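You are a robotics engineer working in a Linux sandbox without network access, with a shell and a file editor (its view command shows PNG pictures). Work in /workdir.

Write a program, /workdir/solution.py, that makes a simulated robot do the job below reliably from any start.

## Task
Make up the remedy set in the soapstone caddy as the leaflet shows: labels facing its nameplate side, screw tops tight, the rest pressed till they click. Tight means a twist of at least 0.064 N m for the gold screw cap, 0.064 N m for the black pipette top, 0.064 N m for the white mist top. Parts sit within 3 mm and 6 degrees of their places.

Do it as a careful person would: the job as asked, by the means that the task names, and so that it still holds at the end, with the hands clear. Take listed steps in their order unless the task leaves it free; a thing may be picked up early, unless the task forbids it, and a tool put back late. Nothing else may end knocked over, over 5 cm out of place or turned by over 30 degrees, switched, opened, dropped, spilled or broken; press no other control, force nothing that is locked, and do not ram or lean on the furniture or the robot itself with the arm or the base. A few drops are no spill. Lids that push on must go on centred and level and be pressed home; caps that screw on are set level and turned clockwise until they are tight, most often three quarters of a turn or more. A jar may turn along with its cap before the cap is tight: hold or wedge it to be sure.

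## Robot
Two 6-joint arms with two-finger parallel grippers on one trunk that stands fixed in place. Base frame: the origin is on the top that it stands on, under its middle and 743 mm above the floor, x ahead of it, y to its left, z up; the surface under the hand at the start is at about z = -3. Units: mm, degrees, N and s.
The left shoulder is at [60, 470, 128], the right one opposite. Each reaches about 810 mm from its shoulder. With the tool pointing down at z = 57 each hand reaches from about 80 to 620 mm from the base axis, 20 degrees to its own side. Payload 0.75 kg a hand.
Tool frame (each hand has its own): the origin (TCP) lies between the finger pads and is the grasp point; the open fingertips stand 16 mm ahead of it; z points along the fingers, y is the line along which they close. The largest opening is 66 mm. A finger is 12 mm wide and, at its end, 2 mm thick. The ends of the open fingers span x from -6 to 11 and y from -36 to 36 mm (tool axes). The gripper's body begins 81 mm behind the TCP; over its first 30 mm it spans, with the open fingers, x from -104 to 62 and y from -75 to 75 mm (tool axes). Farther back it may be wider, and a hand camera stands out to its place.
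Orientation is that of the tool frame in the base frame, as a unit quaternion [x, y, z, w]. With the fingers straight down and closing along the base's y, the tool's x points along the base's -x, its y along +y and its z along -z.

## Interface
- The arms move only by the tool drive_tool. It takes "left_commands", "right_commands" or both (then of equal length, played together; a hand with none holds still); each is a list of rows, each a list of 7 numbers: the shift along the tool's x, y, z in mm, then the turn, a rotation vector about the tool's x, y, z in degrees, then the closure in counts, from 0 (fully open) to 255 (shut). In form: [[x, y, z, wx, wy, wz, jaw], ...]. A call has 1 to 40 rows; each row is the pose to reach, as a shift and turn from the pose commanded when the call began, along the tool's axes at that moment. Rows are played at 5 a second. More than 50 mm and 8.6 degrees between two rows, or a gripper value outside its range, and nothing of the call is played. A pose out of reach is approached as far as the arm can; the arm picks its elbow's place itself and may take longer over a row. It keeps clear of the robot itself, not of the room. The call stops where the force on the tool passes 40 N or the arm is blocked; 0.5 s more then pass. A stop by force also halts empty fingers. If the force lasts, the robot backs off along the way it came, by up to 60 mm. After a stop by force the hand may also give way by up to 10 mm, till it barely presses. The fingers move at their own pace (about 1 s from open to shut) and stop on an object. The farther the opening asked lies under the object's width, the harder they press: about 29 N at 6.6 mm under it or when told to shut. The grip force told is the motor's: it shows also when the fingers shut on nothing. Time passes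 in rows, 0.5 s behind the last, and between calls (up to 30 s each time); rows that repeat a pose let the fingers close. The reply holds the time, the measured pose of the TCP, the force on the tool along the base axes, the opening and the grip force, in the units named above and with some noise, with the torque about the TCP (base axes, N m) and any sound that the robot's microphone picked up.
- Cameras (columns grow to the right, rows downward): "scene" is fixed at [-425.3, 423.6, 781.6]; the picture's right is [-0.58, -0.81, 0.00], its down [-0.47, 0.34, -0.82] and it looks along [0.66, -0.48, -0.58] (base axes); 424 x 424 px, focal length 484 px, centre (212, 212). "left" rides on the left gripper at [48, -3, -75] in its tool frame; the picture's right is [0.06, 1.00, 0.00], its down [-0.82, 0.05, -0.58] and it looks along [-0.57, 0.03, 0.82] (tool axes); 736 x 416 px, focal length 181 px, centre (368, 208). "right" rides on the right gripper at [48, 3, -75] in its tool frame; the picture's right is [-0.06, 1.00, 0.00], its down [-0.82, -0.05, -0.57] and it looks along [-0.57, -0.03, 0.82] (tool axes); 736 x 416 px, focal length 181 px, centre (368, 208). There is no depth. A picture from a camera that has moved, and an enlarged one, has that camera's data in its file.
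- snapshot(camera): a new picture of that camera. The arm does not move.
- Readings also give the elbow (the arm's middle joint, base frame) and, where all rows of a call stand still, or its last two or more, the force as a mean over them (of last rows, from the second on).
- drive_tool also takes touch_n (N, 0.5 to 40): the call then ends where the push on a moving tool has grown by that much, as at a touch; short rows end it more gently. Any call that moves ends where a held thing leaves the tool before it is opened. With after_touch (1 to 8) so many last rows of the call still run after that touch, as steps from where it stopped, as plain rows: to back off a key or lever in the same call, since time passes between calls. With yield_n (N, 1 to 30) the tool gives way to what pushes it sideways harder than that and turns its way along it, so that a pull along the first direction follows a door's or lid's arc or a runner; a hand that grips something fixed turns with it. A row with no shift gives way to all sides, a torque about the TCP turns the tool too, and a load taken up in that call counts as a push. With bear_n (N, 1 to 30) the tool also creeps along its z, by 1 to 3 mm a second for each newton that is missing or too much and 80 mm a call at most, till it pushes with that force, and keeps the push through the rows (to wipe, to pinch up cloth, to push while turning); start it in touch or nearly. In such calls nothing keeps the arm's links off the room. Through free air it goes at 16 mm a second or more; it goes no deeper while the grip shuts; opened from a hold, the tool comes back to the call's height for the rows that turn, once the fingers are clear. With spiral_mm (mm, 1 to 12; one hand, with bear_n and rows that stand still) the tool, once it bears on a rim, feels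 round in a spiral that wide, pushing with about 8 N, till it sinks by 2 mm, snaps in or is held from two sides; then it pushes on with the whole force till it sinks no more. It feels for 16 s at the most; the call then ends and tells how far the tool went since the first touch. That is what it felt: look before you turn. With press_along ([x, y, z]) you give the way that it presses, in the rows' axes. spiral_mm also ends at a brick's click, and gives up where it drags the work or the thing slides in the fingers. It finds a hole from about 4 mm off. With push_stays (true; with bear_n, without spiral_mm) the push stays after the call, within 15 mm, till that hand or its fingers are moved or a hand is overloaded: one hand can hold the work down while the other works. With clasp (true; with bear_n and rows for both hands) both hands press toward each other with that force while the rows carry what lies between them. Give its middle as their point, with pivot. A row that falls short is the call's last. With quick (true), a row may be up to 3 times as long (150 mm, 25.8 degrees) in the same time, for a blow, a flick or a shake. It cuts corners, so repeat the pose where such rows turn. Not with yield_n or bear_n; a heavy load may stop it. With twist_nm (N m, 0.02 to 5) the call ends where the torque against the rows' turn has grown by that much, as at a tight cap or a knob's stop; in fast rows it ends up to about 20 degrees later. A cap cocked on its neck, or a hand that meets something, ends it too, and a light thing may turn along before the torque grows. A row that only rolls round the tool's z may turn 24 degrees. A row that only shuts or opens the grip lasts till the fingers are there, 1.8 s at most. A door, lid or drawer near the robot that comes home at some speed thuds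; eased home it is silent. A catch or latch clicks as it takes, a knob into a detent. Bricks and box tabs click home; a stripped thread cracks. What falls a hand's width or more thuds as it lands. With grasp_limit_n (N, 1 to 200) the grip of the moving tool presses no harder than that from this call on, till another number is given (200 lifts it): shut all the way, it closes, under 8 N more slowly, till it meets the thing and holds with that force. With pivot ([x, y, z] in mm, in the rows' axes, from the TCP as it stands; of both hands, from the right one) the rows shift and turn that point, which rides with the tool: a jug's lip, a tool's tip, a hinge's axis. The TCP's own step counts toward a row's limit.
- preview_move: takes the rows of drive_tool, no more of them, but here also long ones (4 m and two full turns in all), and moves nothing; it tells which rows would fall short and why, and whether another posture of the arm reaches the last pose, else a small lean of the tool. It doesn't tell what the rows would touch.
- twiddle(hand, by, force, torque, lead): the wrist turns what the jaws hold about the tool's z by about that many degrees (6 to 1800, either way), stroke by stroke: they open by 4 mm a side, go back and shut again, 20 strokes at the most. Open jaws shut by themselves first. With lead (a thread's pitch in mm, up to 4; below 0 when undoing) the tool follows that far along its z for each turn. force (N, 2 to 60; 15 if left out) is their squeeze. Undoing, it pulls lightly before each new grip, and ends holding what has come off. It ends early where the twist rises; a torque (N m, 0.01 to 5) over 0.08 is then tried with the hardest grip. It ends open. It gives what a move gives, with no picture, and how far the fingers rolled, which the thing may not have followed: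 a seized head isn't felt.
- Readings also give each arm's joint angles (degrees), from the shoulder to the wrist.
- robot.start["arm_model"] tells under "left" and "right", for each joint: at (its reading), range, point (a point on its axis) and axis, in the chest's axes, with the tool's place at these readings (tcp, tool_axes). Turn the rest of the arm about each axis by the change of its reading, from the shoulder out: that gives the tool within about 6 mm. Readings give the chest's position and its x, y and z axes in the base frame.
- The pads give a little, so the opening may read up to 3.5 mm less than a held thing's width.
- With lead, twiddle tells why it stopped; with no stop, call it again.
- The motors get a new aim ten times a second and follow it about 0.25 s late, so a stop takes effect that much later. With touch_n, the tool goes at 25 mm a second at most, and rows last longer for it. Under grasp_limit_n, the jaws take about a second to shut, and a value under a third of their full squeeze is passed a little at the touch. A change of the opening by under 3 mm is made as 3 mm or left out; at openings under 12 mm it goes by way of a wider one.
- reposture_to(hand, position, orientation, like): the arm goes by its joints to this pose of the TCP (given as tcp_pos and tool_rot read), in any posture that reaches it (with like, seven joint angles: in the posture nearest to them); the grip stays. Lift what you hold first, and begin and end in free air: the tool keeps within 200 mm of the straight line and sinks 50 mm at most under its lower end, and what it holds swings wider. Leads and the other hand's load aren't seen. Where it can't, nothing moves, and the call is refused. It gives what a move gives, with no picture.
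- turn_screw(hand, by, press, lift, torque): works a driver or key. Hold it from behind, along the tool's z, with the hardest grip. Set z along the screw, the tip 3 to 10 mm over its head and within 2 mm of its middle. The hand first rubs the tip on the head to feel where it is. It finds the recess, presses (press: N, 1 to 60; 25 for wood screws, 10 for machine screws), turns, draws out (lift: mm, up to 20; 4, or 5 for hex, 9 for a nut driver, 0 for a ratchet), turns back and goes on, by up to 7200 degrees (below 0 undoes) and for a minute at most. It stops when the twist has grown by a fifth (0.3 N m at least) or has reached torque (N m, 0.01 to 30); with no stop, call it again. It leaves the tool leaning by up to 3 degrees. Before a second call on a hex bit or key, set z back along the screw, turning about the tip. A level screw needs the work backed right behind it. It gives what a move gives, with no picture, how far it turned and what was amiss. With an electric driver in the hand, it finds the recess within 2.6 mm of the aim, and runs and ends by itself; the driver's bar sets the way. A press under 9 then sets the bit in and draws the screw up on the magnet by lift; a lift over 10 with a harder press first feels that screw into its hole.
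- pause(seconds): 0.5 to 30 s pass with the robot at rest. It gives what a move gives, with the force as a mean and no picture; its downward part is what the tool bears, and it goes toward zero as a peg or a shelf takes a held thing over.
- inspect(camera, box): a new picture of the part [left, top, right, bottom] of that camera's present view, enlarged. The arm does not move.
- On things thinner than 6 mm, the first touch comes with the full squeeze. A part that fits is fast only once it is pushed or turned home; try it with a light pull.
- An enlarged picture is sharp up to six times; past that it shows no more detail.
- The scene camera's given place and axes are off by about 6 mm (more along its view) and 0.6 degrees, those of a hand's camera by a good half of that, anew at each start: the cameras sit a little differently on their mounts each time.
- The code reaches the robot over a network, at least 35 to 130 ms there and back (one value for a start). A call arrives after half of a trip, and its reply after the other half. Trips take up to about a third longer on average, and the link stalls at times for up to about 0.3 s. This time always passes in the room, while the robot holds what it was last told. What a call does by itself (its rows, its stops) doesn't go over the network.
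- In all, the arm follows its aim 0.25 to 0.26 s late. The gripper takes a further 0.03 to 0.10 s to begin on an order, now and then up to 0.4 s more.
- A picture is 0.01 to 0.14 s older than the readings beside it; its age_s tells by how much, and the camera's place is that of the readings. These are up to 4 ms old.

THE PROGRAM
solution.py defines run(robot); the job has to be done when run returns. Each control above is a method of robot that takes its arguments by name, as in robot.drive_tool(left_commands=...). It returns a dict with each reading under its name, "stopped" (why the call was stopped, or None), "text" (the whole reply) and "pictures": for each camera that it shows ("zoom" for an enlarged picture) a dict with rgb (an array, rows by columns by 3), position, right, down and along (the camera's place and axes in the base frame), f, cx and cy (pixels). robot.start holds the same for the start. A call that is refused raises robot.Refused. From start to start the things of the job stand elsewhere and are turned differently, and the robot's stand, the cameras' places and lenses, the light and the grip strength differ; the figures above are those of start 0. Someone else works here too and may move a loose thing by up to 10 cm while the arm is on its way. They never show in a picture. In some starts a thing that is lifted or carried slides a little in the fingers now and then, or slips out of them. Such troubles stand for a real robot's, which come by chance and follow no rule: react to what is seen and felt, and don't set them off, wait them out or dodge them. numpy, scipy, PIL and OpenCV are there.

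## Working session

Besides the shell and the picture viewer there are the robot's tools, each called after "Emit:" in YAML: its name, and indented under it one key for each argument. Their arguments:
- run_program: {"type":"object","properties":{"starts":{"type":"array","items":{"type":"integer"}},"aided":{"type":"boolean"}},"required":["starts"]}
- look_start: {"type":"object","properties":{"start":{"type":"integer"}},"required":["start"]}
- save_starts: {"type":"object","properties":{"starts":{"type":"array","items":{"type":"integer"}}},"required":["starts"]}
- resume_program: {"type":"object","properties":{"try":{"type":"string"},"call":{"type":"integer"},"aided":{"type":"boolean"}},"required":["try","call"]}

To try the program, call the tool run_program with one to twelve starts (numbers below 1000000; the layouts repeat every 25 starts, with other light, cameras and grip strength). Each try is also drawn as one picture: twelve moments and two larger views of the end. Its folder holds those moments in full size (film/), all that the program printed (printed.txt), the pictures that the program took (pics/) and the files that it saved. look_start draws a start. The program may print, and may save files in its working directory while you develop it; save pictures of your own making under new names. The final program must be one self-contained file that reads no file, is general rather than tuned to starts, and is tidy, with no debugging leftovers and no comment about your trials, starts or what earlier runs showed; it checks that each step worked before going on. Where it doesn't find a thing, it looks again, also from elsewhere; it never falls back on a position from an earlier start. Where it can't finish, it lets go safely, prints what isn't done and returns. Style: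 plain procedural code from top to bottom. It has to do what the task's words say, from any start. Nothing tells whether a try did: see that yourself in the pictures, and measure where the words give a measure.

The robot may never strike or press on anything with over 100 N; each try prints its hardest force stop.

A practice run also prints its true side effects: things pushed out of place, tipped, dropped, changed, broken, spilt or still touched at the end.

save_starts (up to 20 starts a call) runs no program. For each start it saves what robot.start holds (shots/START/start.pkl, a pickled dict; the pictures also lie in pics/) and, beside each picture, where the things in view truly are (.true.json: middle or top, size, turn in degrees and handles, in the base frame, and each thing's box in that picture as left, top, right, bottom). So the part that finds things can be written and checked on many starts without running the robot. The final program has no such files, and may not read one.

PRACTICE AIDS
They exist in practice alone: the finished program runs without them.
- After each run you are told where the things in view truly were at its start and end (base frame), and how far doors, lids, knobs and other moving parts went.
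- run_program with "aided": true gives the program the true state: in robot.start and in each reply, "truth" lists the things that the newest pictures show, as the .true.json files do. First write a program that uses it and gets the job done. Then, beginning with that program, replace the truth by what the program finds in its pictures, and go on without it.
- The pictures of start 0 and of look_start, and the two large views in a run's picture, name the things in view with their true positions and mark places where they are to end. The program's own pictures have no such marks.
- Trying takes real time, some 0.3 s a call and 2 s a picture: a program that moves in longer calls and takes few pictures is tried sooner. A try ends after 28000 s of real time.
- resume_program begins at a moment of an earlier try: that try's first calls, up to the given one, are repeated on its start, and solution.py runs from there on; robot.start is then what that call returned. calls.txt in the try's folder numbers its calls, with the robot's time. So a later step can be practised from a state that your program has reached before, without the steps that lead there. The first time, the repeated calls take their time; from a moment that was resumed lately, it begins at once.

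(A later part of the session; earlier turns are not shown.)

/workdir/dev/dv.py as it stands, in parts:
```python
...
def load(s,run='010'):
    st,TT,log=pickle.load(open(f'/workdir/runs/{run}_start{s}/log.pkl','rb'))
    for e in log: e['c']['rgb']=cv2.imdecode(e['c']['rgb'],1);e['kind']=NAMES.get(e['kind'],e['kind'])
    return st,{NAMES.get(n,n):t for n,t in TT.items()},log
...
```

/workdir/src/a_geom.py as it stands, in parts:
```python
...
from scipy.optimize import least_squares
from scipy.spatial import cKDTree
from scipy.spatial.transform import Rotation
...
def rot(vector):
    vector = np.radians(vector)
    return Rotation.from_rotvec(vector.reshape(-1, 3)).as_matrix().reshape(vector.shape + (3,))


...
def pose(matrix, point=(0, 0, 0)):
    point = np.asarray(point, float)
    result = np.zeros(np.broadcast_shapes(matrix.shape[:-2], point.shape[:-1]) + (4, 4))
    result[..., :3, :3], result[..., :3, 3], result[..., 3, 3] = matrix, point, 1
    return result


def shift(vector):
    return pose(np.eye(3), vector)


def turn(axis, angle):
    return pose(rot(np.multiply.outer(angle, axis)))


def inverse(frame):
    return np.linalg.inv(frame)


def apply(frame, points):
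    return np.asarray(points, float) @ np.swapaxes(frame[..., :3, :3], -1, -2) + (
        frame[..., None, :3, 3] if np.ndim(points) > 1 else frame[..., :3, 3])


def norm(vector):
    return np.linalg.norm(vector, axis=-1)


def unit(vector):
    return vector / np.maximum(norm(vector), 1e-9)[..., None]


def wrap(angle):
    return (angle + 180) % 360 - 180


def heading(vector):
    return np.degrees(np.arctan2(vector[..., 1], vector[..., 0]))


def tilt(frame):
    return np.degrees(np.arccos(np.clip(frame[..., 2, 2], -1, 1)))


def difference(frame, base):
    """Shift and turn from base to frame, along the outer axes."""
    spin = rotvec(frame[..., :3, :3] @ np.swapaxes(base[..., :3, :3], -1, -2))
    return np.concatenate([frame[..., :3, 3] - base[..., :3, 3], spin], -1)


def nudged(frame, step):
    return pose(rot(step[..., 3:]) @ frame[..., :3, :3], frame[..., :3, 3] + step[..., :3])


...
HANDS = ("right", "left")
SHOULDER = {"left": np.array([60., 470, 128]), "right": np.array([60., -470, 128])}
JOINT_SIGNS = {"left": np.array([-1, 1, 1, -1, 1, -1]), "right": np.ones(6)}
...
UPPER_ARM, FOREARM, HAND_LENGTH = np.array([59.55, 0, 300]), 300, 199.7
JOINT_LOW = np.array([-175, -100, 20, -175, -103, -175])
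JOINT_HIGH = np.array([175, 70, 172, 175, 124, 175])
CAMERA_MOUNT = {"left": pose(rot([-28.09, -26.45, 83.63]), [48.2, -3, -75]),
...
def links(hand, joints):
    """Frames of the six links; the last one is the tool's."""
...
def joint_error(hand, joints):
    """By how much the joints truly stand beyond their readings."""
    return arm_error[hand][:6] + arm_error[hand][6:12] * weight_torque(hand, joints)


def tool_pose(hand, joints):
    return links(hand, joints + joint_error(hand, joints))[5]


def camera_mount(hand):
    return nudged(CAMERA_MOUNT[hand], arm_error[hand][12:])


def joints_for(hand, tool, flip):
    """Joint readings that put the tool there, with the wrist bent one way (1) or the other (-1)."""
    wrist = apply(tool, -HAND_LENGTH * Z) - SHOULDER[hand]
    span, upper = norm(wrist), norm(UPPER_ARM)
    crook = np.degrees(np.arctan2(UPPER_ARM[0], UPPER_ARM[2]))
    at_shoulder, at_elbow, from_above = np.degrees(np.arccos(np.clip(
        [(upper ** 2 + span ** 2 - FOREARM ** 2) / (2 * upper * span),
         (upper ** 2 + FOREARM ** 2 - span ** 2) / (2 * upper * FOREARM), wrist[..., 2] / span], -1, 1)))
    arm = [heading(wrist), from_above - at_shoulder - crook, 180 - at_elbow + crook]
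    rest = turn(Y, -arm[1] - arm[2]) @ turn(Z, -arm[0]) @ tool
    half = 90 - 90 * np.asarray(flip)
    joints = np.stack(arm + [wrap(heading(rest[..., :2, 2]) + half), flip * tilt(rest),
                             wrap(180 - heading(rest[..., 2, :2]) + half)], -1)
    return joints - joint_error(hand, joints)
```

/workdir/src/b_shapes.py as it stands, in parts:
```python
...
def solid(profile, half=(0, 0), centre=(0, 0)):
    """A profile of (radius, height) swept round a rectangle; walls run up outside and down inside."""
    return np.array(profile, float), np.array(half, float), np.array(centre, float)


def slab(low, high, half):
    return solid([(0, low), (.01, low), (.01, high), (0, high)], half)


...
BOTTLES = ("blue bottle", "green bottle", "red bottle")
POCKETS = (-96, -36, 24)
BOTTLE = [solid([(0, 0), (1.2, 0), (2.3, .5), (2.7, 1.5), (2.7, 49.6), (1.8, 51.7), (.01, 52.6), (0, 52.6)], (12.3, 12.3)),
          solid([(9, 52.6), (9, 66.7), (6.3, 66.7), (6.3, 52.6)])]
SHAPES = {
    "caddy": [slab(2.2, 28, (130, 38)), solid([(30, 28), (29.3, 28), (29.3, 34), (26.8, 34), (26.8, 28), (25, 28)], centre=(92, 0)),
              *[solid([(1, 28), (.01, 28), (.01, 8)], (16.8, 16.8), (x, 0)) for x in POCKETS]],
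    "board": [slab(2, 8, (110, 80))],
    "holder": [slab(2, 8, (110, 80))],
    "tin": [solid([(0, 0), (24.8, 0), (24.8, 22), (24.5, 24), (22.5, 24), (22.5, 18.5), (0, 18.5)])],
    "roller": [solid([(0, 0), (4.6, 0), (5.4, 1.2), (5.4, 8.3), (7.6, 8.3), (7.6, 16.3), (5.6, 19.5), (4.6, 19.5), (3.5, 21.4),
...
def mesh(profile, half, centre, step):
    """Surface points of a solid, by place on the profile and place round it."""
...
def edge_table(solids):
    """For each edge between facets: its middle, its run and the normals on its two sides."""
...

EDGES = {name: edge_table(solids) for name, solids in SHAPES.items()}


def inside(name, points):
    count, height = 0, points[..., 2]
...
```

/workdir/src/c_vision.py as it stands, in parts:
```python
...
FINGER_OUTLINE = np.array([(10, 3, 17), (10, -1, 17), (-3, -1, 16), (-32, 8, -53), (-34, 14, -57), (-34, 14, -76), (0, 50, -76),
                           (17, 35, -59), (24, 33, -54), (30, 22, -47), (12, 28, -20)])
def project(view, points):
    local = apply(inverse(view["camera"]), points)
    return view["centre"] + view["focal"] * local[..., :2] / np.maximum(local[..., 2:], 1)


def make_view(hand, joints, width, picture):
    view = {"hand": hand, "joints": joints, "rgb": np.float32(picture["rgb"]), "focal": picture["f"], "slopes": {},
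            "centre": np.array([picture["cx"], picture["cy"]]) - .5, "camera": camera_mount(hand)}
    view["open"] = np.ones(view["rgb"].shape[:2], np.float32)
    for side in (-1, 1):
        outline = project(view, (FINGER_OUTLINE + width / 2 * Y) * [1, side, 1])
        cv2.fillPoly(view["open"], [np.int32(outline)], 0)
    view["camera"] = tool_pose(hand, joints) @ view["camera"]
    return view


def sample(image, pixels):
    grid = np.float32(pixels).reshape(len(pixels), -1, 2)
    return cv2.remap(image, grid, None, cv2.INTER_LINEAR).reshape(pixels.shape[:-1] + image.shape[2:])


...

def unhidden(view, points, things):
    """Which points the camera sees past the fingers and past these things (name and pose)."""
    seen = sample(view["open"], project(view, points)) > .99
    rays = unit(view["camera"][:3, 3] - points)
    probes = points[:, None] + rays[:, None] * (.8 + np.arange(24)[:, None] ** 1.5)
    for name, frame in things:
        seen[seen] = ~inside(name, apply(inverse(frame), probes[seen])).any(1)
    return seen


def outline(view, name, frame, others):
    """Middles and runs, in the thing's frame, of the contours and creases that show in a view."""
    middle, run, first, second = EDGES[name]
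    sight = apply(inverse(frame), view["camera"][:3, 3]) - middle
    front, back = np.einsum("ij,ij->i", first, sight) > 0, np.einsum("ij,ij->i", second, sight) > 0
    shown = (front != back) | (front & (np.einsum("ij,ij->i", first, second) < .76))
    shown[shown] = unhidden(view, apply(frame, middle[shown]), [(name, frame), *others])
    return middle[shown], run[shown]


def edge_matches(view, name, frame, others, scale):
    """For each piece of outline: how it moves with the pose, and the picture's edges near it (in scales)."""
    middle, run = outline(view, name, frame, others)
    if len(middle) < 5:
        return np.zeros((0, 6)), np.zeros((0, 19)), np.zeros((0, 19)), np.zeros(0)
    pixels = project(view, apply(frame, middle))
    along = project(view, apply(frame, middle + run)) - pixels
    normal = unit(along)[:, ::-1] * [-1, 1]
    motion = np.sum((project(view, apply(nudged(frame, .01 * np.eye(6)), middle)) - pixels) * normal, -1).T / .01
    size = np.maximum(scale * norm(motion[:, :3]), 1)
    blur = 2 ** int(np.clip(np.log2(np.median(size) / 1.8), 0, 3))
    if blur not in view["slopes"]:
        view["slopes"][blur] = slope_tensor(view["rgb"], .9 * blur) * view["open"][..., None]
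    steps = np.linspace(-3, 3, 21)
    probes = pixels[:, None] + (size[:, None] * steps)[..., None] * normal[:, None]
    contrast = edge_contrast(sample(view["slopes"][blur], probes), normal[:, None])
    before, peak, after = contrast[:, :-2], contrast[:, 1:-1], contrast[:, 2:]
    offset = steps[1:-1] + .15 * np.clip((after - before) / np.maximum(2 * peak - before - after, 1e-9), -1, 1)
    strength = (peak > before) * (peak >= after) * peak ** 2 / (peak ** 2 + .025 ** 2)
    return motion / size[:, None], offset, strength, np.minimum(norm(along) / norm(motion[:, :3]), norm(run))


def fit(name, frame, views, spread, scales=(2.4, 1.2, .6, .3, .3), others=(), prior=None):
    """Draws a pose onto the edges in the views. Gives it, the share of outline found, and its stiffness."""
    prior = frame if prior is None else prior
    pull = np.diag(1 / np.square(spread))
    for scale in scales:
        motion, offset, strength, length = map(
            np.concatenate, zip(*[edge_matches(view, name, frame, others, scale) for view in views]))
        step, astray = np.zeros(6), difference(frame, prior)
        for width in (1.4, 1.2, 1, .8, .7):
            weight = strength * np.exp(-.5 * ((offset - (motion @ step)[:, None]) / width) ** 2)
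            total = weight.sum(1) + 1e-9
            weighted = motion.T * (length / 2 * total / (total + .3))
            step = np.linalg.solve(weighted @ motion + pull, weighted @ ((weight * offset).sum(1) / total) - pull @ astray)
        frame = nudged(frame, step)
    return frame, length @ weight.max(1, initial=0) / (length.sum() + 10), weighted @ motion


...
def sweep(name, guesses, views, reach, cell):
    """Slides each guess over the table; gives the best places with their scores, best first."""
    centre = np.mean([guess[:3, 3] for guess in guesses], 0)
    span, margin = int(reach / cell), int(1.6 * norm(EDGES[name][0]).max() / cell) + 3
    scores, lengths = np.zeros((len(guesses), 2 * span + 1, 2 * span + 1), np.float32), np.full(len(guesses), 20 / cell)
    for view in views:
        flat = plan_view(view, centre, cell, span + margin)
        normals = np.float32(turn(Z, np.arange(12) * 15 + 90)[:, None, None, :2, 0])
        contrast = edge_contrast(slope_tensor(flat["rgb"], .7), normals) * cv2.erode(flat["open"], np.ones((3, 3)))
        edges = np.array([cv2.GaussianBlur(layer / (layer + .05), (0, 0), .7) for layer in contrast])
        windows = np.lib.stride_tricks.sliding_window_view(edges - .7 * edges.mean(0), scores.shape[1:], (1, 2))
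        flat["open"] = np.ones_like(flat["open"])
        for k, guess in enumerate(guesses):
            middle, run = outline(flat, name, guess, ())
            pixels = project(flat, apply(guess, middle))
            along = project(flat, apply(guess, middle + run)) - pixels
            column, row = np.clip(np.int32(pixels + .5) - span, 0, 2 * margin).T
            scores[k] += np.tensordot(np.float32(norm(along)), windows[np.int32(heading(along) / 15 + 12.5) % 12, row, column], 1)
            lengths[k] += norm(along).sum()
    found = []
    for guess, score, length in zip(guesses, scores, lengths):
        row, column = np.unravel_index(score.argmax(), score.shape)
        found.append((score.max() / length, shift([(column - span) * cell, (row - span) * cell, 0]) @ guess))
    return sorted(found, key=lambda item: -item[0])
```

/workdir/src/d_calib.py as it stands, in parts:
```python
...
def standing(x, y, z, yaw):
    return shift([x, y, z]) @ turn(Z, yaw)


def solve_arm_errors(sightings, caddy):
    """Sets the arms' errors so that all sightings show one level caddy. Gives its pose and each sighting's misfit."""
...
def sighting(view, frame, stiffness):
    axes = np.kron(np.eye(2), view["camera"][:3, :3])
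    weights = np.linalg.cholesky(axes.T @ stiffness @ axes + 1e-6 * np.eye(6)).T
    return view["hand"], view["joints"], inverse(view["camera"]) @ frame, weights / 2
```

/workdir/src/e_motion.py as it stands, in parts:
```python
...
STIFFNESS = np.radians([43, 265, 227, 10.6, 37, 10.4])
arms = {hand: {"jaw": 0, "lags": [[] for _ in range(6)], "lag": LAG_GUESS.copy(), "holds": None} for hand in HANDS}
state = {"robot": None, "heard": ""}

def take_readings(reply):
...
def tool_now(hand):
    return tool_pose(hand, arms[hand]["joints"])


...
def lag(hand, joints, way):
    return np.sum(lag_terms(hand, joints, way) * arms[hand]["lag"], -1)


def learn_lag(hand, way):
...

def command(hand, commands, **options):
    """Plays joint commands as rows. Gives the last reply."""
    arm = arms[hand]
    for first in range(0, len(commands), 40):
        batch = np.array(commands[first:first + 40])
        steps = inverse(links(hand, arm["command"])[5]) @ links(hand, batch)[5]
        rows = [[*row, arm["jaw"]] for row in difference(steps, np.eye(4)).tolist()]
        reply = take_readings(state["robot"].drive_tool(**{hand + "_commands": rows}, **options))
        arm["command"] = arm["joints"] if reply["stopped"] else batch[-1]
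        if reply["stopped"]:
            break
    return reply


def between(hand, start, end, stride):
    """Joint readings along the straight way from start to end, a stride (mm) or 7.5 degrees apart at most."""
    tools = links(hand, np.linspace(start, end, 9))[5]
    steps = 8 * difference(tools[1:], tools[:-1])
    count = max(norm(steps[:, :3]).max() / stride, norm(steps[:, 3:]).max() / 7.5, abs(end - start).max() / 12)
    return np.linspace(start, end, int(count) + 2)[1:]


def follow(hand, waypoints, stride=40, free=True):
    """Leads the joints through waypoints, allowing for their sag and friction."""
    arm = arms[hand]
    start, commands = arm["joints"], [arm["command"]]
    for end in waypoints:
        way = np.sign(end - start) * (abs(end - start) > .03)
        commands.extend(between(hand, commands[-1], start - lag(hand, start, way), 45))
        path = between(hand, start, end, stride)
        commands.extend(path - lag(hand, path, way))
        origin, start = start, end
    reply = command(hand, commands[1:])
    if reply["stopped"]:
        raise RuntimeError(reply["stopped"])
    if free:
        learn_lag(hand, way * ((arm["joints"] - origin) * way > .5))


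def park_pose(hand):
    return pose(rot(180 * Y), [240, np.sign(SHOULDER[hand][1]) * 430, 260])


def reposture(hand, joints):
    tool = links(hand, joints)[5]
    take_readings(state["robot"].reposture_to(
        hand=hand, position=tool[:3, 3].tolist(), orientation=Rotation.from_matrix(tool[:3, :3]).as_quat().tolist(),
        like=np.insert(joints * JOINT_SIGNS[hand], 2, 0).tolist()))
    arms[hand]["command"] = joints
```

```bash
cd /workdir/src && python3 - <<'E'
import re
s=open('a_geom.py').read()
s=s.replace('from scipy.spatial import','from scipy.sparse.csgraph import dijkstra\nfrom scipy.spatial import')
s=s.replace('''JOINT_LOW = np.array([-175, -100, 20, -175, -103, -175])
JOINT_HIGH = np.array([175, 70, 172, 175, 124, 175])''','''JOINT_LOW = np.array([-130, -70, 36, -130, 14, -173])
JOINT_HIGH = np.array([130, 68, 170, 130, 123, 173])''')
a=s.index('def joints_for')
s=s[:a]+'''def joints_for(hand, tool):
    """Joint readings that put the tool there, with the elbow up and the wrist bent forward."""
    wrist = apply(tool, -HAND_LENGTH * Z) - SHOULDER[hand]
    span, upper = norm(wrist), norm(UPPER_ARM)
    crook = np.degrees(np.arctan2(UPPER_ARM[0], UPPER_ARM[2]))
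    at_shoulder, at_elbow, from_above = np.degrees(np.arccos(np.clip(
        [(upper ** 2 + span ** 2 - FOREARM ** 2) / (2 * upper * span),
         (upper ** 2 + FOREARM ** 2 - span ** 2) / (2 * upper * FOREARM), wrist[..., 2] / span], -1, 1)))
    arm = [heading(wrist), from_above - at_shoulder - crook, 180 - at_elbow + crook]
    rest = turn(Y, -arm[1] - arm[2]) @ turn(Z, -arm[0]) @ tool
    joints = np.stack(arm + [heading(rest[..., :2, 2]), tilt(rest), wrap(180 - heading(rest[..., 2, :2]))], -1)
    return joints - joint_error(hand, joints - joint_error(hand, joints))


def joint_room(joints):
    return np.minimum(joints - JOINT_LOW, JOINT_HIGH - joints).min(-1)


'''
open('a_geom.py','w').write(s)
s=open('b_shapes.py').read()
s=s.replace('''    "holder": [slab(2, 8, (110, 80))],
''','''    "holder": [slab(2, 8, (110, 80)), *[solid([(r, 8), (r, top), (0, top)], centre=(x, 42)) for x, r, top in POSTS]],
    "leaflet": [solid([(0, -4), (.01, -4), (.01, 0), (0, 0)], (210, 153), (0, 153))],
    "wall": [solid([(.01, -2), (.01, 2), (0, 2)], (200, .1))],
''').replace('POCKETS = (-96, -36, 24)\n','POCKETS = (-96, -36, 24)\nPOSTS = ((-70, 12, 60), (0, 13, 62), (70, 10, 22))\n')
s=s.replace("EDGES = {name: edge_table(solids) for name, solids in SHAPES.items()}\n\n\n","")
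s+='''def filled(name):
    """Points all over and all through a thing."""
    surface = EDGES[name][0]
    grid = np.stack(np.meshgrid(*[np.arange(high - .5, low, -4) for low, high in zip(surface.min(0), surface.max(0))]), -1)
    return np.vstack([surface[::3], grid[inside(name, grid)]])


EDGES = {name: edge_table(solids) for name, solids in SHAPES.items()}
CLOUDS = {name: filled(name) for name in SHAPES}


'''
open('b_shapes.py','w').write(s)
s=open('c_vision.py').read()
s=s.replace('''def edge_matches(view, name, frame, others, scale):
    """For each piece of outline: how it moves with the pose, and the picture's edges near it (in scales)."""
    middle, run = outline(view, name, frame, others)
    if len''','''def edge_matches(view, parts, frame, others, scale):
    """For each piece of outline: how it moves with the pose, and the picture's edges near it (in scales)."""
    placed = {**others, **{name: frame @ place for name, place in parts.items()}}
    pieces = [(place, *outline(view, name, frame @ place, placed)) for name, place in parts.items()]
    middle = np.vstack([apply(place, middle) for place, middle, _ in pieces])
    run = np.vstack([run @ place[:3, :3].T for place, _, run in pieces])
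    if len''')
s=s.replace('''def fit(name, frame, views, spread, scales=(2.4, 1.2, .6, .3, .3), others=(), prior=None):
    """Draws a pose onto the edges in the views. Gives it, the share of outline found, and its stiffness."""
    prior = frame if prior is None else prior
    pull =''','''def fit(parts, frame, views, spread, scales=(2.4, 1.2, .6, .3, .3), others=None):
    """Draws a thing, or a rigid group, onto the views' edges. Gives its pose, the share of outline found and its stiffness."""
    parts = {parts: np.eye(4)} if isinstance(parts, str) else parts
    prior, pull = frame,''').replace('edge_matches(view, name, frame, others, scale) for','edge_matches(view, parts, frame, others or {}, scale) for')
s=s.replace('[(name, frame), *others])','{**others, name: frame})').replace('outline(flat, name, guess, ())','outline(flat, name, guess, {})')
s=s.replace('''def unhidden(view, points, things):
    """Which points the camera sees past the fingers and past these things (name and pose)."""''','''def unhidden(view, points, others):
    """Which points the camera sees past the fingers and past these other things."""''')
s=s.replace('''    for name, frame in things:
        seen[seen] = ~inside(name, apply(inverse(frame), probes[seen])).any(1)
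''','''    for name, frame in others.items():
        local = apply(inverse(frame), probes[seen])
        blocked = ((local > BOUNDS[name][0]) & (local < BOUNDS[name][1])).all(-1)
        if blocked.any():
            blocked[blocked] = inside(name, local[blocked])
            seen[seen] = ~blocked.any(1)
''')
s=s.replace('''    grid = np.float32(pixels).reshape(len(pixels), -1, 2)
''','''    if not pixels.size:
        return np.zeros(pixels.shape[:-1] + image.shape[2:])
    grid = np.float32(pixels).reshape(len(pixels), -1, 2)
''')
a=s.index('def make_view');b=s.index('def sample')
s=s[:a]+'''def make_view(hand, joints, width, picture):
    """A picture with its camera's true pose and a mask of what the fingers leave open."""
    view = {"source": (hand, joints, width, picture), "rgb": np.float32(picture["rgb"]), "focal": picture["f"],
            "centre": np.array([picture["cx"], picture["cy"]]) - .5, "camera": camera_mount(hand), "slopes": {}}
    view["open"] = np.ones(view["rgb"].shape[:2], np.float32)
    for side in (-1, 1):
        cv2.fillPoly(view["open"], [np.int32(project(view, (FINGER_OUTLINE + width / 2 * Y) * [1, side, 1]))], 0)
    view["camera"] = tool_pose(hand, joints) @ view["camera"]
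    return view


'''+s[b:]
open('c_vision.py','w').write(s)
s=open('b_shapes.py').read()
s=s.replace('CLOUDS = {','BOUNDS = {name: np.array([edges[0].min(0), edges[0].max(0)]) for name, edges in EDGES.items()}\nCLOUDS = {')
s=s.replace('''    surface = EDGES[name][0]
    grid = np.stack(np.meshgrid(*[np.arange(high - .5, low, -4) for low, high in zip(surface.min(0), surface.max(0))]), -1)
    return np.vstack([surface[::3],''','''    grid = np.stack(np.meshgrid(*[np.arange(high - .5, low, -4) for low, high in BOUNDS[name].T]), -1)
    return np.vstack([EDGES[name][0][::3],''')
open('b_shapes.py','w').write(s)
s=open('d_calib.py').read()
s=s.replace('return view["hand"], view["joints"], inverse','return *view["source"][:2], inverse')
open('d_calib.py','w').write(s)
s=open('e_motion.py').read()
a=s.index('def command');b=s.index('def between')
s=s[:a]+'''def reposture(hand, joints):
    tool = links(hand, joints)[5]
    reply = take_readings(state["robot"].reposture_to(
        hand=hand, position=tool[:3, 3].tolist(), orientation=Rotation.from_matrix(tool[:3, :3]).as_quat().tolist(),
        like=np.insert(joints * JOINT_SIGNS[hand], 2, 0).tolist()))
    arms[hand]["command"] = arms[hand]["joints"] if reply["stopped"] else joints
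    arms[hand]["astray"] = False


def command(hand, commands, **options):
    """Plays joint commands as rows. Gives why they were cut short, or None."""
    arm = arms[hand]
    for first in range(0, len(commands), 40):
        batch = np.array(commands[first:first + 40])
        steps = inverse(links(hand, arm["command"])[5]) @ links(hand, batch)[5]
        rows = [[*row, arm["jaw"]] for row in difference(steps, np.eye(4)).tolist()]
        reply = take_readings(state["robot"].drive_tool(**{hand + "_commands": rows}, **options))
        trouble = reply["stopped"] or next((text for key, text in reply.items() if "out of reach" in key), None)
        arm["command"] = arm["joints"] if trouble else batch[-1]
        if trouble:
            arm["astray"] = True
            return trouble
    return None


'''+s[b:]
a=s.index('def follow')
s=s[:a]+'''def follow(hand, waypoints, stride=40, free=True):
    """Leads the joints through waypoints, allowing for their sag and friction."""
    arm = arms[hand]
    start, commands = arm["joints"], [arm["command"]]
    for end in waypoints:
        way = np.sign(end - start) * (abs(end - start) > .03)
        commands.extend(between(hand, commands[-1], start - lag(hand, start, way), 45))
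        path = between(hand, start, end, stride)
        commands.extend(path - lag(hand, path, way))
        origin, start = start, end
    trouble = command(hand, commands[1:] + commands[-1:] * 2)
    if trouble:
        raise RuntimeError(trouble)
    if free and abs(arm["joints"] - start).max() < 1.5:
        learn_lag(hand, way * ((arm["joints"] - origin) * way > .5))


def glide(hand, tool, stride=15, free=True):
    """Moves the tool along a straight line."""
    way = difference(tool, tool_now(hand))
    waypoints = joints_for(hand, nudged(tool_now(hand), np.linspace(0, way, int(norm(way[:3]) / 35) + 2)[1:]))
    follow(hand, np.clip(waypoints, JOINT_LOW - 4, JOINT_HIGH + 2), stride, free)


def settle(hand, tool, point, tolerance):
    """Brings a point of the tool to its place. The wrist makes the last corrections while the arm stands."""
    for _ in range(14):
        joints = arms[hand]["joints"]
        error = apply(tool, point) - apply(tool_now(hand), point)
        if norm(error[:2]) < tolerance and abs(error[2]) < 1.3:
            return
        motion = (apply(tool_pose(hand, joints + np.eye(6)[3:5]), point) - apply(tool_now(hand), point)).T
        step = np.linalg.lstsq(motion[:2], error[:2], rcond=None)[0]
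        if abs(step).max() < 1 and abs(error[2] - motion[2] @ step) < 1.3:
            follow(hand, [joints + step @ np.eye(6)[3:5]])
        else:
            follow(hand, [joints_for(hand, tool)], 6)


def set_jaw(hand, width, **options):
    """Opens or shuts the fingers while the arm rests."""
    arm = arms[hand]
    arm["jaw"] = int(np.clip(255 * (1 - width / 66), 0, 255))
    command(hand, [arm["joints"] - lag(hand, arm["joints"], 0)] * 6, **options)


'''
s=s.replace('"holds": None}','"holds": {}}')
open('e_motion.py','w').write(s)
E
cat > f_paths.py <<'E'
# ---------------------------------------------------------------- keeping clear

# Balls (x, y, z, radius) in the tool frame that cover a finger, counted outward from its pad, and the rest of the hand.
FINGER_BALLS = np.array([(0, 1.5, 13.5, 2.5), (5.5, 1.5, 13.5, 2.5), (-2, 3.5, 7, 4), (7, 3.5, 7, 4), (-4, 6, -1, 6), (8, 6, -1, 6),
                         (-7, 9, -11, 9), (9, 9, -11, 9), (-10, 13, -23, 12), (10, 13, -23, 12), (-14, 17, -39, 16),
                         (12, 17, -39, 16), (-9, 17, -58, 17), (9, 17, -58, 17)])
BODY_BALLS = np.array([(x, y, -83, 20) for x in (-11, 11) for y in range(-63, 64, 25)] + [
    (50, 0, -79, 16), (32, 0, -83, 10), (-12, 0, -112, 34), (-58, 0, -122, 18), (-85, -8, -118, 22), (-85, 8, -118, 22),
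    (-104, -8, -110, 23), (-104, 8, -110, 23), (0, 0, -150, 40), (0, 0, -200, 38)])

things = {}  # where each thing was last seen
fittings = {"caddy": np.eye(4)}  # what sits in the caddy, in the caddy's frame


def arm_balls(hand, joints, width):
    """Centres and radii of balls that cover the arm and what it holds."""
    frames = links(hand, joints + joint_error(hand, joints))
    finger = FINGER_BALLS + [0, width / 2, 0, 0]
    balls = [finger, finger * [1, -1, 1, 1], BODY_BALLS]
    for name, place in arms[hand]["holds"].items():
        balls += [[*apply(place, height * Z), BOUNDS[name][1, 0]] for height in np.linspace(*BOUNDS[name][:, 2], 7)[1:-1]]
    balls = np.vstack(balls)
    centres = [apply(frames[5], balls[:, :3]), apply(frames[2], np.outer([0, 60, 120, 180, 240], Z)),
               apply(frames[1], np.outer([120, 180, 240, 300], Z))]
    return np.concatenate(centres, -2), np.r_[balls[:, 3], [34] * 5, [28] * 4]


def shell(centres, radii):
    around = unit(np.delete(np.indices((3, 3, 3)).reshape(3, -1).T - 1., 13, 0))
    return (centres[:, None] + np.multiply.outer(radii, around)).reshape(-1, 3)


def robot_points():
    """The trunk, the arms' feet, and the towel rail that runs behind the right shoulder."""
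    plate = np.mgrid[-50:171:5, -110:111:5, 3:4].reshape(3, -1).T
    feet = [mesh(*solid([(102, 0), (102, 22), (60, 26), (55, 150)]), 6).reshape(-1, 3) + 60 * X, plate]
    trunk = mesh(*solid([(56, 0), (56, 60), (38, 70), (30, 120)]), 6).reshape(-1, 3)
    pole = shell(np.linspace([-8, 0, 104], [-160, 22, 590], 30), np.full(30, 24))
    rail = np.mgrid[-200:61:10, -575:-574, 330:441:10].reshape(3, -1).T
    return np.vstack([trunk, pole, rail] + [part + side * 470 * Y for part in feet for side in (-1, 1)])


def obstacles(hand, without=()):
    other = HANDS[hand == HANDS[0]]
    clouds = [robot_points(), state["cloth"], shell(*arm_balls(other, arms[other]["joints"], 66))]
    clouds += [apply(frame, CLOUDS[name]) for name, frame in things.items() if name not in without]
    return cKDTree(np.vstack(clouds), balanced_tree=False, compact_nodes=False)


def clearance(hand, joints, width, tree):
    """Free room round the arm (up to 25 mm) and under it."""
    centres, radii = arm_balls(hand, joints, width)
    room = np.minimum(apply(inverse(things["wall"]), centres)[..., 1] - radii, 25)
    for group in (radii < 12, (radii >= 12) & (radii < 24), radii >= 24):
        distance = tree.query(centres[..., group, :], distance_upper_bound=radii[group].max() + 25)[0]
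        room[..., group] = np.minimum(room[..., group], distance - radii[group])
    return room.min(-1), (centres[..., 2] - radii).min(-1) - state["table"]


def travel(hand, goal):
    """Takes the arm to these joint readings by the shortest way that leaves room."""
    arm, tree = arms[hand], obstacles(hand)
    ends = np.array([arm["joints"], goal])
    raised = [joints_for(hand, shift(height * Z) @ tool_pose(hand, ends)) for height in (35, 75, 130)]
    raised += [ends + change for change in ([0, -10, 0, 0, 0, 0], [0, -22, 0, 0, 0, 0], [0, -30, 25, 0, 0, 0])]
    raised += [np.where([0, 1, 1, 1, 1, 0], [0, -12, 85, 0, 95, 0], ends)]
    nodes = np.array([*ends, *[node for node in np.vstack(raised) if joint_room(node) > 0]])
    cost = norm((nodes[:, None] - nodes) * [1, 1, 1, .5, .5, .4]) + 5
    least = {}
    while True:
        before, route = dijkstra(cost, indices=0, return_predecessors=True)[1], [1]
        while route[0]:
            route.insert(0, before[route[0]])
        unchecked = [leg for leg in zip(route, route[1:]) if leg not in least]
        if not unchecked:
            break
        for leg in unchecked:
            room = np.minimum(*clearance(hand, between(hand, *nodes[list(leg)], 10), arm["width"], tree))
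            least[leg] = room.min()
            cost[leg] += np.sum(np.maximum(22 - room, 0) ** 3) / 100
    if min(least[leg] for leg in zip(route, route[1:])) < min(0, np.min(clearance(hand, ends, arm["width"], tree))) - 1:
        raise RuntimeError("no clear way for the " + hand + " arm")
    follow(hand, nodes[route[1:]])


def park_joints(hand):
    return joints_for(hand, pose(rot(180 * Y), [260, np.sign(SHOULDER[hand][1]) * 440, 260]))


def park(hand):
    if abs(arms[hand]["joints"] - park_joints(hand)).max() > 8:
        travel(hand, park_joints(hand))


def move_to(hand, joints):
    park(HANDS[hand == HANDS[0]])
    travel(hand, joints)


E
sed -i 's/state = {"robot": None, "heard": ""}/state = {"robot": None, "heard": "", "table": -4, "cloth": np.zeros((0, 3))}/' e_motion.py
cat > g_look.py <<'E'
# ---------------------------------------------------------------- looking

# Tool poses (x, y, z, yaw, forward lean) from which the right hand overlooks its half; the left hand mirrors them.
OVERLOOKS = ((250, -450, 250, 0, -8), (370, -470, 260, 0, 0), (440, -420, 280, 0, 18), (410, -200, 280, 0, 18),
             (300, -210, 270, 0, 10), (230, -260, 250, 0, -16), (150, -100, 260, 0, 0), (280, -50, 260, 0, 10))


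def snap(hand, points=None):
    """An enlarged picture round these points, or of the part of the view that the fingers leave open."""
    arm, full = arms[hand], np.array([736, 416])
    low, high = np.array([150, 0]), np.array([586, 200])
    if points is not None:
        camera = {"camera": tool_now(hand) @ camera_mount(hand), "focal": arm["focal"], "centre": full / 2}
        pixels = np.clip(project(camera, points), 0, full)
        low, high = pixels.min(0) - 12, pixels.max(0) + 12
    size = full * np.clip(((high - low) / full).max(), .17, 1)
    corner = np.clip((low + high - size) / 2, 0, full - size)
    reply = state["robot"].inspect(camera=hand, box=[int(value) for value in (*corner, *(corner + size))])
    return make_view(hand, arm["joints"], arm["width"], reply["pictures"]["zoom"])


def vantages(point, distance, azimuth, slant, roll):
    """Tool poses from which the camera has the point in the open part of its view."""
    sight = shift(point) @ turn(Z, azimuth) @ turn(Y, slant) @ shift(distance * Z) @ turn(Y, 180) @ turn(Z, roll)
    return sight @ turn(Y, 6) @ shift([-48, 0, 75])


def go_look(hand, point, distance, direction, roll=None):
    """Brings the camera as near as it can to looking at the point from this direction."""
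    azimuth, slant, rolls = np.mgrid[0:360:20, 8:60:12, 0:360:30].reshape(3, -1)
    joints = joints_for(hand, vantages(point, distance, azimuth, slant, rolls))
    miss = np.degrees(np.arccos(np.clip((turn(Z, azimuth) @ turn(Y, slant))[:, :3, 2] @ unit(direction), -1, 1)))
    miss += .04 * norm(joints - arms[hand]["joints"]) if roll is None else .2 * abs(joints[:, 5] - roll)
    joints, tree = joints[np.argsort(miss)], obstacles(hand)
    joints = joints[joint_room(joints) > 2]
    for first in range(0, len(joints), 40):
        clear = np.minimum(*clearance(hand, joints[first:first + 40], arms[hand]["width"], tree)) > 18
        if clear.any():
            move_to(hand, joints[first + clear.argmax()])
            return True
    return False


def overlook(hand):
    views, side = [], 1 if hand == "right" else -1
    for x, y, z, yaw, lean in OVERLOOKS:
        move_to(hand, joints_for(hand, standing(x, side * y, z, side * yaw) @ turn(Y, 180 - lean)))
        views.append(snap(hand))
    return views


# ---------------------------------------------------------------- finding things

# Colours against the table's, as logarithms of red over green, green over blue and brightness: middle and spread.
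COLOURS = {"table": ((0, 0, 0), (.05, .06, .45)), "wood": ((.07, .15, -.3), (.09, .14, .4)),
           "stone": ((-.23, -.23, .15), (.08, .1, .3)), "white": ((-.17, -.19, .55), (.09, .11, .25)),
           "black": ((-.19, -.28, -.85), (.12, .13, .4)), "gold": ((.08, .85, 0), (.22, .35, .6)),
           "orange": ((.23, 1.2, 0), (.13, .5, .45)), "balm": ((-.1, .35, .45), (.07, .16, .25)),
           "red": ((1.05, -.22, -.5), (.4, .25, .7)), "green": ((-1.15, .38, -.8), (.45, .25, .7)),
           "blue": ((-.63, -1.2, -.6), (.25, .35, .8)), "yellow": ((0, .45, -.2), (.08, .13, .6)),
           "purple": ((.04, -.6, -.1), (.1, .17, .5))}
# Per part: its telling colour, how far along its axis that lies, and the leans at which it can come to rest.
LOOKS = {**{name: (name.split()[0], 33, (0, 20, 50, 75, 90)) for name in BOTTLES},
         "dust cap": ("red", 13, (0, 90)), "lid": ("orange", 6, (0, 14)), "tin": ("balm", 18, (0,)),
         "gold cap": ("gold", 17, (0, 90)), "pipette": ("black", 8, (88, 106)), "mist top": ("white", 20, (0, 88, 106)),
         "roller": ("white", 11, (0, 90))}
LEVEL = (20, 20, 1, .3, .3, 10)


def tints(view, points):
    """Colours at these points against that of the table round the camera's aim."""
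    def logs(rgb):
        return np.log(np.concatenate([rgb, rgb.mean(-1, keepdims=True)], -1) + 6) @ [[1, 0, 0], [-1, 1, 0], [0, -1, 0], [0, 0, 1]]

    table = np.median(logs(view["rgb"][::9, ::9][view["open"][::9, ::9] > 0]), 0)
    return logs(sample(view["rgb"], project(view, points))) - table


def likeness(tint, colour):
    own, table, wood = (np.exp(-.5 * norm((tint - COLOURS[key][0]) / COLOURS[key][1]) ** 2) for key in (colour, "table", "wood"))
    return own / (own + table + wood + .03)


def unclaimed(view, points):
    """Which points show in a view outside the fingers and the things that are known already."""
    mask = view["open"].copy()
    for name, frame in things.items():
        if name not in ("board", "holder", "wall"):
            cloud = apply(frame, EDGES[name][0])
            cloud = cloud[apply(inverse(view["camera"]), cloud)[:, 2] > 20]
            if len(cloud):
                cv2.fillConvexPoly(mask, cv2.convexHull(np.int32(project(view, cloud))), 0)
    return sample(mask, project(view, points)) > .99


def colour_spots(colour, views, height):
    """The places on the table where this colour stands out most."""
    grid = np.mgrid[10:680:2.5, -640:520:2.5, 0:1].transpose(1, 2, 3, 0)[:, :, 0] + (state["table"] + height) * Z
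    total, weight = 0, .3
    for view in views:
        trust = unclaimed(view, grid) * unit(view["camera"][:3, 3] - grid)[..., 2] ** 4
        total, weight = total + trust * likeness(tints(view, grid), colour), weight + trust
    share = total / weight * (norm(grid[..., :2]) > 65) * ((grid[..., 0] > 172) | (abs(grid[..., 1]) < 358))
    share = cv2.GaussianBlur(share, (0, 0), 2.5) - .8 * cv2.GaussianBlur(share, (0, 0), 14)
    peaks = (share == cv2.dilate(share, np.ones((17, 17)))) & (share > .04)
    return grid[peaks][np.argsort(-share[peaks])[:5]]


def resting(name, point, floor, lean, yaw):
    frame = turn(Z, yaw) @ turn(Y, lean) @ shift(-LOOKS[name][1] * Z)
    return shift([*point[:2], floor - apply(frame, EDGES[name][0])[:, 2].min()]) @ frame


def best_views(views, point, count):
    seeing = [view for view in views if unhidden(view, point + 15 * np.r_[np.eye(3), -np.eye(3)], {}).all()]
    return sorted(seeing, key=lambda view: norm(view["camera"][:3, 3] - point))[:count]


def neighbours(name, frame):
    return {other: place for other, place in things.items()
            if other not in (name, "wall", "leaflet", "board") and norm(place[:3, 3] - frame[:3, 3]) < 190}


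def match(name, point, views, reach, cell):
    """The pose of a part that best fits the views round this point, and its score."""
    guesses = [resting(name, point, state["table"] + floor, lean, yaw) for floor in (0, 8, 18) for lean in LOOKS[name][2]
               for yaw in range(0, 360 if lean else 90 if name in BOTTLES else 1, 15)]
    others = neighbours(name, guesses[0])
    fits = [fit(name, guess, views, [5] * 3 + [10] * 3, (1.6, .8, .5), others) for _, guess in sweep(name, guesses, views, reach, cell)[:6]]
    return max(fits, key=lambda result: result[1])[:2]


def find_part(name, views):
    things.pop(name, None)
    best = (None, .3)
    spots = list(colour_spots(LOOKS[name][0], views, 30 if name in (*BOTTLES, "tin") else 14))
    if name == "mist top" and "holder" in things:
        spots.insert(0, apply(things["holder"], [0, 42, 80]))
    for rank, point in enumerate(spots):
        seeing = best_views(views, point, 3)
        if seeing and best[1] < .5:
            frame, score = match(name, point, seeing, 24, 1.3)
            best = max(best, (frame, score - .03 * rank), key=lambda item: item[1])
    if best[0] is not None:
        things[name] = best[0]
    return name in things


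def find_flat(name, views, centre, reach, yaws, lean=0):
    """Finds one of the large things anywhere round this centre. Gives its pose and score."""
    guesses = [standing(*centre, state["table"], yaw) @ turn(X, lean) for yaw in yaws]
    fits = [fit(name, guess, views, LEVEL, (4, 2, 1)) for _, guess in sweep(name, guesses, views, reach, 3.5)[:3]]
    return max(fits, key=lambda result: result[1])[:2]


def find_cloth(views):
    """Points of the room that the yellow and the purple cloth may fill."""
    grid = np.mgrid[150:700:10, 100:620:10, 10:125:10].reshape(3, 55, -1).transpose(1, 2, 0) + state["table"] * Z
    seen, hits = 0, 0
    for view in views:
        shown, tint = unclaimed(view, grid), tints(view, grid)
        seen, hits = seen + shown, hits + shown * (likeness(tint, "yellow") + likeness(tint, "purple") > .5)
    points = grid[(hits >= 2) & (hits > .8 * seen)]
    return points[(abs(apply(inverse(things["board"]), points)[:, :2]) > [115, 85]).any(1)]


# ---------------------------------------------------------------- getting to know the room

# Views of the caddy for calibrating: side from which it is seen (0 is the shoulder's), slant and the wrist's roll.
CALIBRATION_VIEWS = ((0, 10, 150), (60, 45, 120), (0, 50, 30), (-60, 45, 40), (-60, 35, -100), (0, 15, -150), (60, 40, -50), (0, 10, 0))


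def calibrate():
    """Measures both arms' errors against the caddy. Tells whether all views agreed."""
    sightings, caddy = [], None
    for hand in HANDS:
        move_to(hand, joints_for(hand, standing(270, np.sign(SHOULDER[hand][1]) * 50 - 20, 260, 0) @ turn(Y, 168)))
        for side, slant, roll in ((None, 0, 0), *CALIBRATION_VIEWS):
            if side is None:
                view = snap(hand)
                guess = find_flat("caddy", [view], (330, -70), 180, range(-135, -44, 3))[0]
            else:
                direction = (turn(Z, heading(SHOULDER[hand] - caddy[:3, 3]) + side) @ turn(Y, slant))[:3, 2]
                if not go_look(hand, apply(caddy, 28 * Z), 250 + slant, direction, roll):
                    continue
                view = snap(hand, apply(caddy, 1.2 * EDGES["caddy"][0]))
                guess = sweep("caddy", caddy @ turn(Z, np.arange(-8, 9, 2)), [view], 60, 2.5)[0][1]
            frame, score, stiffness = fit("caddy", guess, [view], [30] * 3 + [5] * 3, (5, 3, 2, 1.2, .6, .3, .3))
            caddy = guess if caddy is None else caddy
            if score > .42:
                sightings.append(sighting(view, frame, stiffness))
                caddy, misfit = solve_arm_errors(sightings, caddy)
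    things["caddy"], state["table"] = caddy, caddy[2, 3]
    return len(sightings) > 11 and np.percentile(misfit, 80) < 14


def survey():
    views = overlook("left") + overlook("right")
    left, right = views[:len(OVERLOOKS)], views[len(OVERLOOKS):]
    things["wall"] = find_flat("wall", right[:3], (410, -665), 60, np.arange(-8, 8.1, 1))[0]
    things["leaflet"] = find_flat("leaflet", left[2:5] + right[2:5], (480, -60), 150, range(-114, -65, 2), 60)[0]
    things["board"] = find_flat("board", left, (330, 210), 130, range(-120, -59, 3))[0]
    things["holder"] = find_flat("holder", right, (330, -350), 130, range(-120, -59, 3))[0]
    for name in LOOKS:
        find_part(name, views)
    state["cloth"] = find_cloth(left)


def begin(robot):
    state["robot"] = robot
    take_readings(robot.start)
    things.update(wall=shift([400, -600, 0]), leaflet=standing(390, -60, 0, -90) @ turn(X, 60))
    for hand in sorted(HANDS, key=lambda hand: -tool_now(hand)[2, 3]):
        arms[hand]["focal"] = robot.start["pictures"][hand]["f"]
        reposture(hand, park_joints(hand))


E
cd ../dev && python3 build.py && python3 - <<'E'
from dv import *
for s in range(25):
    r=pickle.load(open(f'/workdir/shots/{s}/start.pkl','rb'));print(s,*[np.int32(r[h+'_tcp_pos']) for h in HANDS],end=' |')
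E
cat > ../solution.py <<'E'
import sys,pickle; sys.path.insert(0,'/workdir/dev')
from dv import *
def run(robot):
    S=[];sn=core.snap;so=core.solve_arm_errors;last=[]
    def snap(*a): v=sn(*a);S.append(v['source']);return v
    def solve(*a): r=so(*a);last[:]=r;return r
    core.snap=snap;core.solve_arm_errors=solve
    begin(robot);t=time.time();ok=calibrate();print(ok,len(S),np.int32(last[1]),last[0][:3,3],'%.0fs'%(time.time()-t))
    n=len(S);overlook('left');overlook('right')
    for s in S: s[3]['rgb']=cv2.imencode('.png',s[3]['rgb'])[1]
    pickle.dump((arm_error,things,S[:n],S[n:]),open('log.pkl','wb'))
E
df -h /workdir | tail -1
```

```text
0 [ 389 -438  266] [396 470 262] |1 [ 293 -299  328] [353  32 215] |2 [ 337 -246  215] [350  52 213] |3 [ 314 -163  283] [338 106 217] |4 [ 301 -186  244] [325 141 264] |5 [ 323 -265  285] [346  76 216] |6 [ 290 -300  347] [290  10 214] |7 [ 293 -299  310] [353  29 213] |8 [ 277 -220  311] [346  72 210] |9 [ 344 -345  290] [396 469 286] |10 [ 309 -390  327] [290   3 211] |11 [ 343 -238  217] [340  97 215] |12 [ 392 -410  266] [396 470 262] |13 [ 340 -408  301] [395 469 203] |14 [ 242 -372  258] [395 469 254] |15 [ 327 -260  217] [290  -4 215] |16 [ 307 -176  265] [351  48 212] |17 [ 287 -369  322] [406 579 199] |18 [ 344 -353  238] [289  -9 213] |19 [ 324 -265  276] [289  14 211] |20 [ 328 -330  275] [396 469 272] |21 [ 313 -164  220] [335 115 220] |22 [ 334 -252  270] [349  61 210] |23 [ 301 -290  341] [350  52 215] |24 [ 387 -242  217] [342  92 216] |/dev/vda        252G  3.1G   79G   4% /
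```

Emit:
run_program:
  starts: [112,113]
  aided: true

```text
start 112: the program ran to its end; ended at 140 s after 72 calls; force stops 0; side effects: none; picture: runs/017_start112/film.png
truly, at the start (base frame, mm): soapstone caddy middle [286.0, -95.0, 12.0], turned -106.0 degrees; blue square bottle middle [351.0, 263.0, 37.0], turned -91.0 degrees; green square bottle middle [424.0, 157.0, 29.0], turned 135.0 degrees; red square bottle middle [398.0, 53.0, 29.0], turned 163.0 degrees; open balm tin middle [269.0, 195.0, 15.0], turned -91.0 degrees; roller ball insert middle [190.0, -360.0, 3.0], turned 39.0 degrees; gold screw cap middle [292.0, -431.0, 15.0], turned 138.0 degrees; black pipette top middle [420.0, -442.0, 8.0], turned 142.0 degrees; white mist top middle [341.0, -357.0, 54.0], turned -91.0 degrees; red dust cap middle [328.0, -559.0, 8.0], turned -65.0 degrees; orange tin lid middle [401.0, -504.0, 1.0], turned -174.0 degrees; yellow t-shirt middle [314.0, 459.0, 30.0], its own corners (two of the hem, then the upper outer ends) [[253.0, 458.0, -3.0], [310.0, 462.0, -4.0], [345.0, 365.0, -4.0], [272.0, 531.0, -4.0]], the middle of its top edge [396.0, 443.0, -3.0], 19% lying open; cap holder middle [299.0, -356.0, 26.0], turned -91.0 degrees; purple cloth middle [538.0, 315.0, 13.0], its own corners [[568.0, 354.0, -3.0], [606.0, 230.0, -4.0], [527.0, 339.0, 35.0], [498.0, 415.0, -4.0]], 27% lying open; bottle board middle [309.0, 194.0, -1.0], turned -91.0 degrees; leaflet middle [563.0, -112.0, 128.0], turned -96.0 degrees
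truly, at the end (base frame, mm): soapstone caddy middle [286.0, -95.0, 12.0], turned -106.0 degrees; blue square bottle middle [351.0, 263.0, 37.0], turned -91.0 degrees; green square bottle middle [424.0, 157.0, 29.0], turned 135.0 degrees; red square bottle middle [398.0, 53.0, 29.0], turned 163.0 degrees; open balm tin middle [269.0, 195.0, 15.0], turned -91.0 degrees; roller ball insert middle [190.0, -360.0, 3.0], turned 39.0 degrees; gold screw cap middle [292.0, -431.0, 15.0], turned 138.0 degrees; black pipette top middle [420.0, -442.0, 8.0], turned 142.0 degrees; white mist top middle [341.0, -357.0, 54.0], turned -91.0 degrees; red dust cap middle [328.0, -559.0, 8.0], turned -65.0 degrees; orange tin lid middle [401.0, -504.0, 1.0], turned -174.0 degrees; yellow t-shirt middle [314.0, 459.0, 30.0], its own corners (two of the hem, then the upper outer ends) [[253.0, 458.0, -3.0], [310.0, 462.0, -4.0], [345.0, 365.0, -4.0], [272.0, 531.0, -4.0]], the middle of its top edge [396.0, 443.0, -3.0], 19% lying open; leaflet middle [563.0, -112.0, 128.0], turned -96.0 degrees; bottle board middle [309.0, 194.0, -1.0], turned -91.0 degrees; purple cloth middle [538.0, 315.0, 13.0], its own corners [[568.0, 354.0, -3.0], [606.0, 230.0, -4.0], [527.0, 339.0, 35.0], [498.0, 415.0, -4.0]], 27% lying open; cap holder middle [299.0, -356.0, 26.0], turned -91.0 degrees
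True 18 [ 4  2  2  1  3  1  1  3  3  1  2  1  0  4  1 20  1  4] [289.36 -96.38  -5.08] 80s

start 113: the program ran to its end; ended at 140 s after 73 calls; force stops 0; side effects: none; picture: runs/017_start113/film.png
truly, at the start (base frame, mm): soapstone caddy middle [345.0, -132.0, 15.0], turned -92.0 degrees; blue square bottle middle [403.0, 255.0, 40.0], turned -92.0 degrees; green square bottle middle [370.0, 36.0, 13.0], turned -151.0 degrees; red square bottle middle [432.0, 88.0, 40.0], turned 14.0 degrees; open balm tin middle [321.0, 188.0, 18.0], turned -92.0 degrees; roller ball insert middle [239.0, -542.0, 6.0], turned 49.0 degrees; gold screw cap middle [290.0, -539.0, 10.0], turned 109.0 degrees; black pipette top middle [247.0, -144.0, 11.0], turned 56.0 degrees; white mist top middle [360.0, -391.0, 57.0], turned -93.0 degrees; red dust cap middle [431.0, -442.0, 11.0], turned -48.0 degrees; orange tin lid middle [132.0, -190.0, 4.0], turned -127.0 degrees; yellow t-shirt middle [363.0, 436.0, 33.0], its own corners (two of the hem, then the upper outer ends) [[302.0, 437.0, 0.0], [359.0, 439.0, 0.0], [391.0, 341.0, -1.0], [323.0, 508.0, -1.0]], the middle of its top edge [445.0, 417.0, 0.0], 19% lying open; purple cloth middle [582.0, 284.0, 16.0], its own corners [[614.0, 321.0, 1.0], [647.0, 197.0, -1.0], [571.0, 308.0, 38.0], [546.0, 386.0, -1.0]], 27% lying open; cap holder middle [318.0, -388.0, 29.0], turned -93.0 degrees; bottle board middle [361.0, 187.0, 2.0], turned -92.0 degrees; leaflet middle [589.0, -146.0, 131.0], turned -104.0 degrees
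truly, at the end (base frame, mm): soapstone caddy middle [345.0, -132.0, 15.0], turned -92.0 degrees; blue square bottle middle [403.0, 255.0, 40.0], turned -92.0 degrees; green square bottle middle [370.0, 36.0, 13.0], turned -151.0 degrees; red square bottle middle [432.0, 88.0, 40.0], turned 14.0 degrees; open balm tin middle [321.0, 188.0, 18.0], turned -92.0 degrees; roller ball insert middle [239.0, -542.0, 6.0], turned 49.0 degrees; gold screw cap middle [290.0, -539.0, 10.0], turned 109.0 degrees; black pipette top middle [247.0, -144.0, 11.0], turned 56.0 degrees; white mist top middle [360.0, -391.0, 57.0], turned -93.0 degrees; red dust cap middle [431.0, -442.0, 11.0], turned -48.0 degrees; orange tin lid middle [132.0, -190.0, 4.0], turned -127.0 degrees; yellow t-shirt middle [363.0, 436.0, 33.0], its own corners (two of the hem, then the upper outer ends) [[302.0, 437.0, 0.0], [359.0, 439.0, 0.0], [391.0, 341.0, -1.0], [323.0, 508.0, -1.0]], the middle of its top edge [445.0, 417.0, 0.0], 19% lying open; bottle board middle [361.0, 187.0, 2.0], turned -92.0 degrees; leaflet middle [589.0, -146.0, 131.0], turned -104.0 degrees; cap holder middle [318.0, -388.0, 29.0], turned -93.0 degrees; purple cloth middle [582.0, 284.0, 16.0], its own corners [[614.0, 321.0, 1.0], [647.0, 197.0, -1.0], [571.0, 308.0, 38.0], [546.0, 386.0, -1.0]], 27% lying open
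True 18 [2 2 1 1 3 2 3 5 2 2 4 2 5 2 2 3 3 3] [ 350.7  -130.99   -1.47] 80s
```

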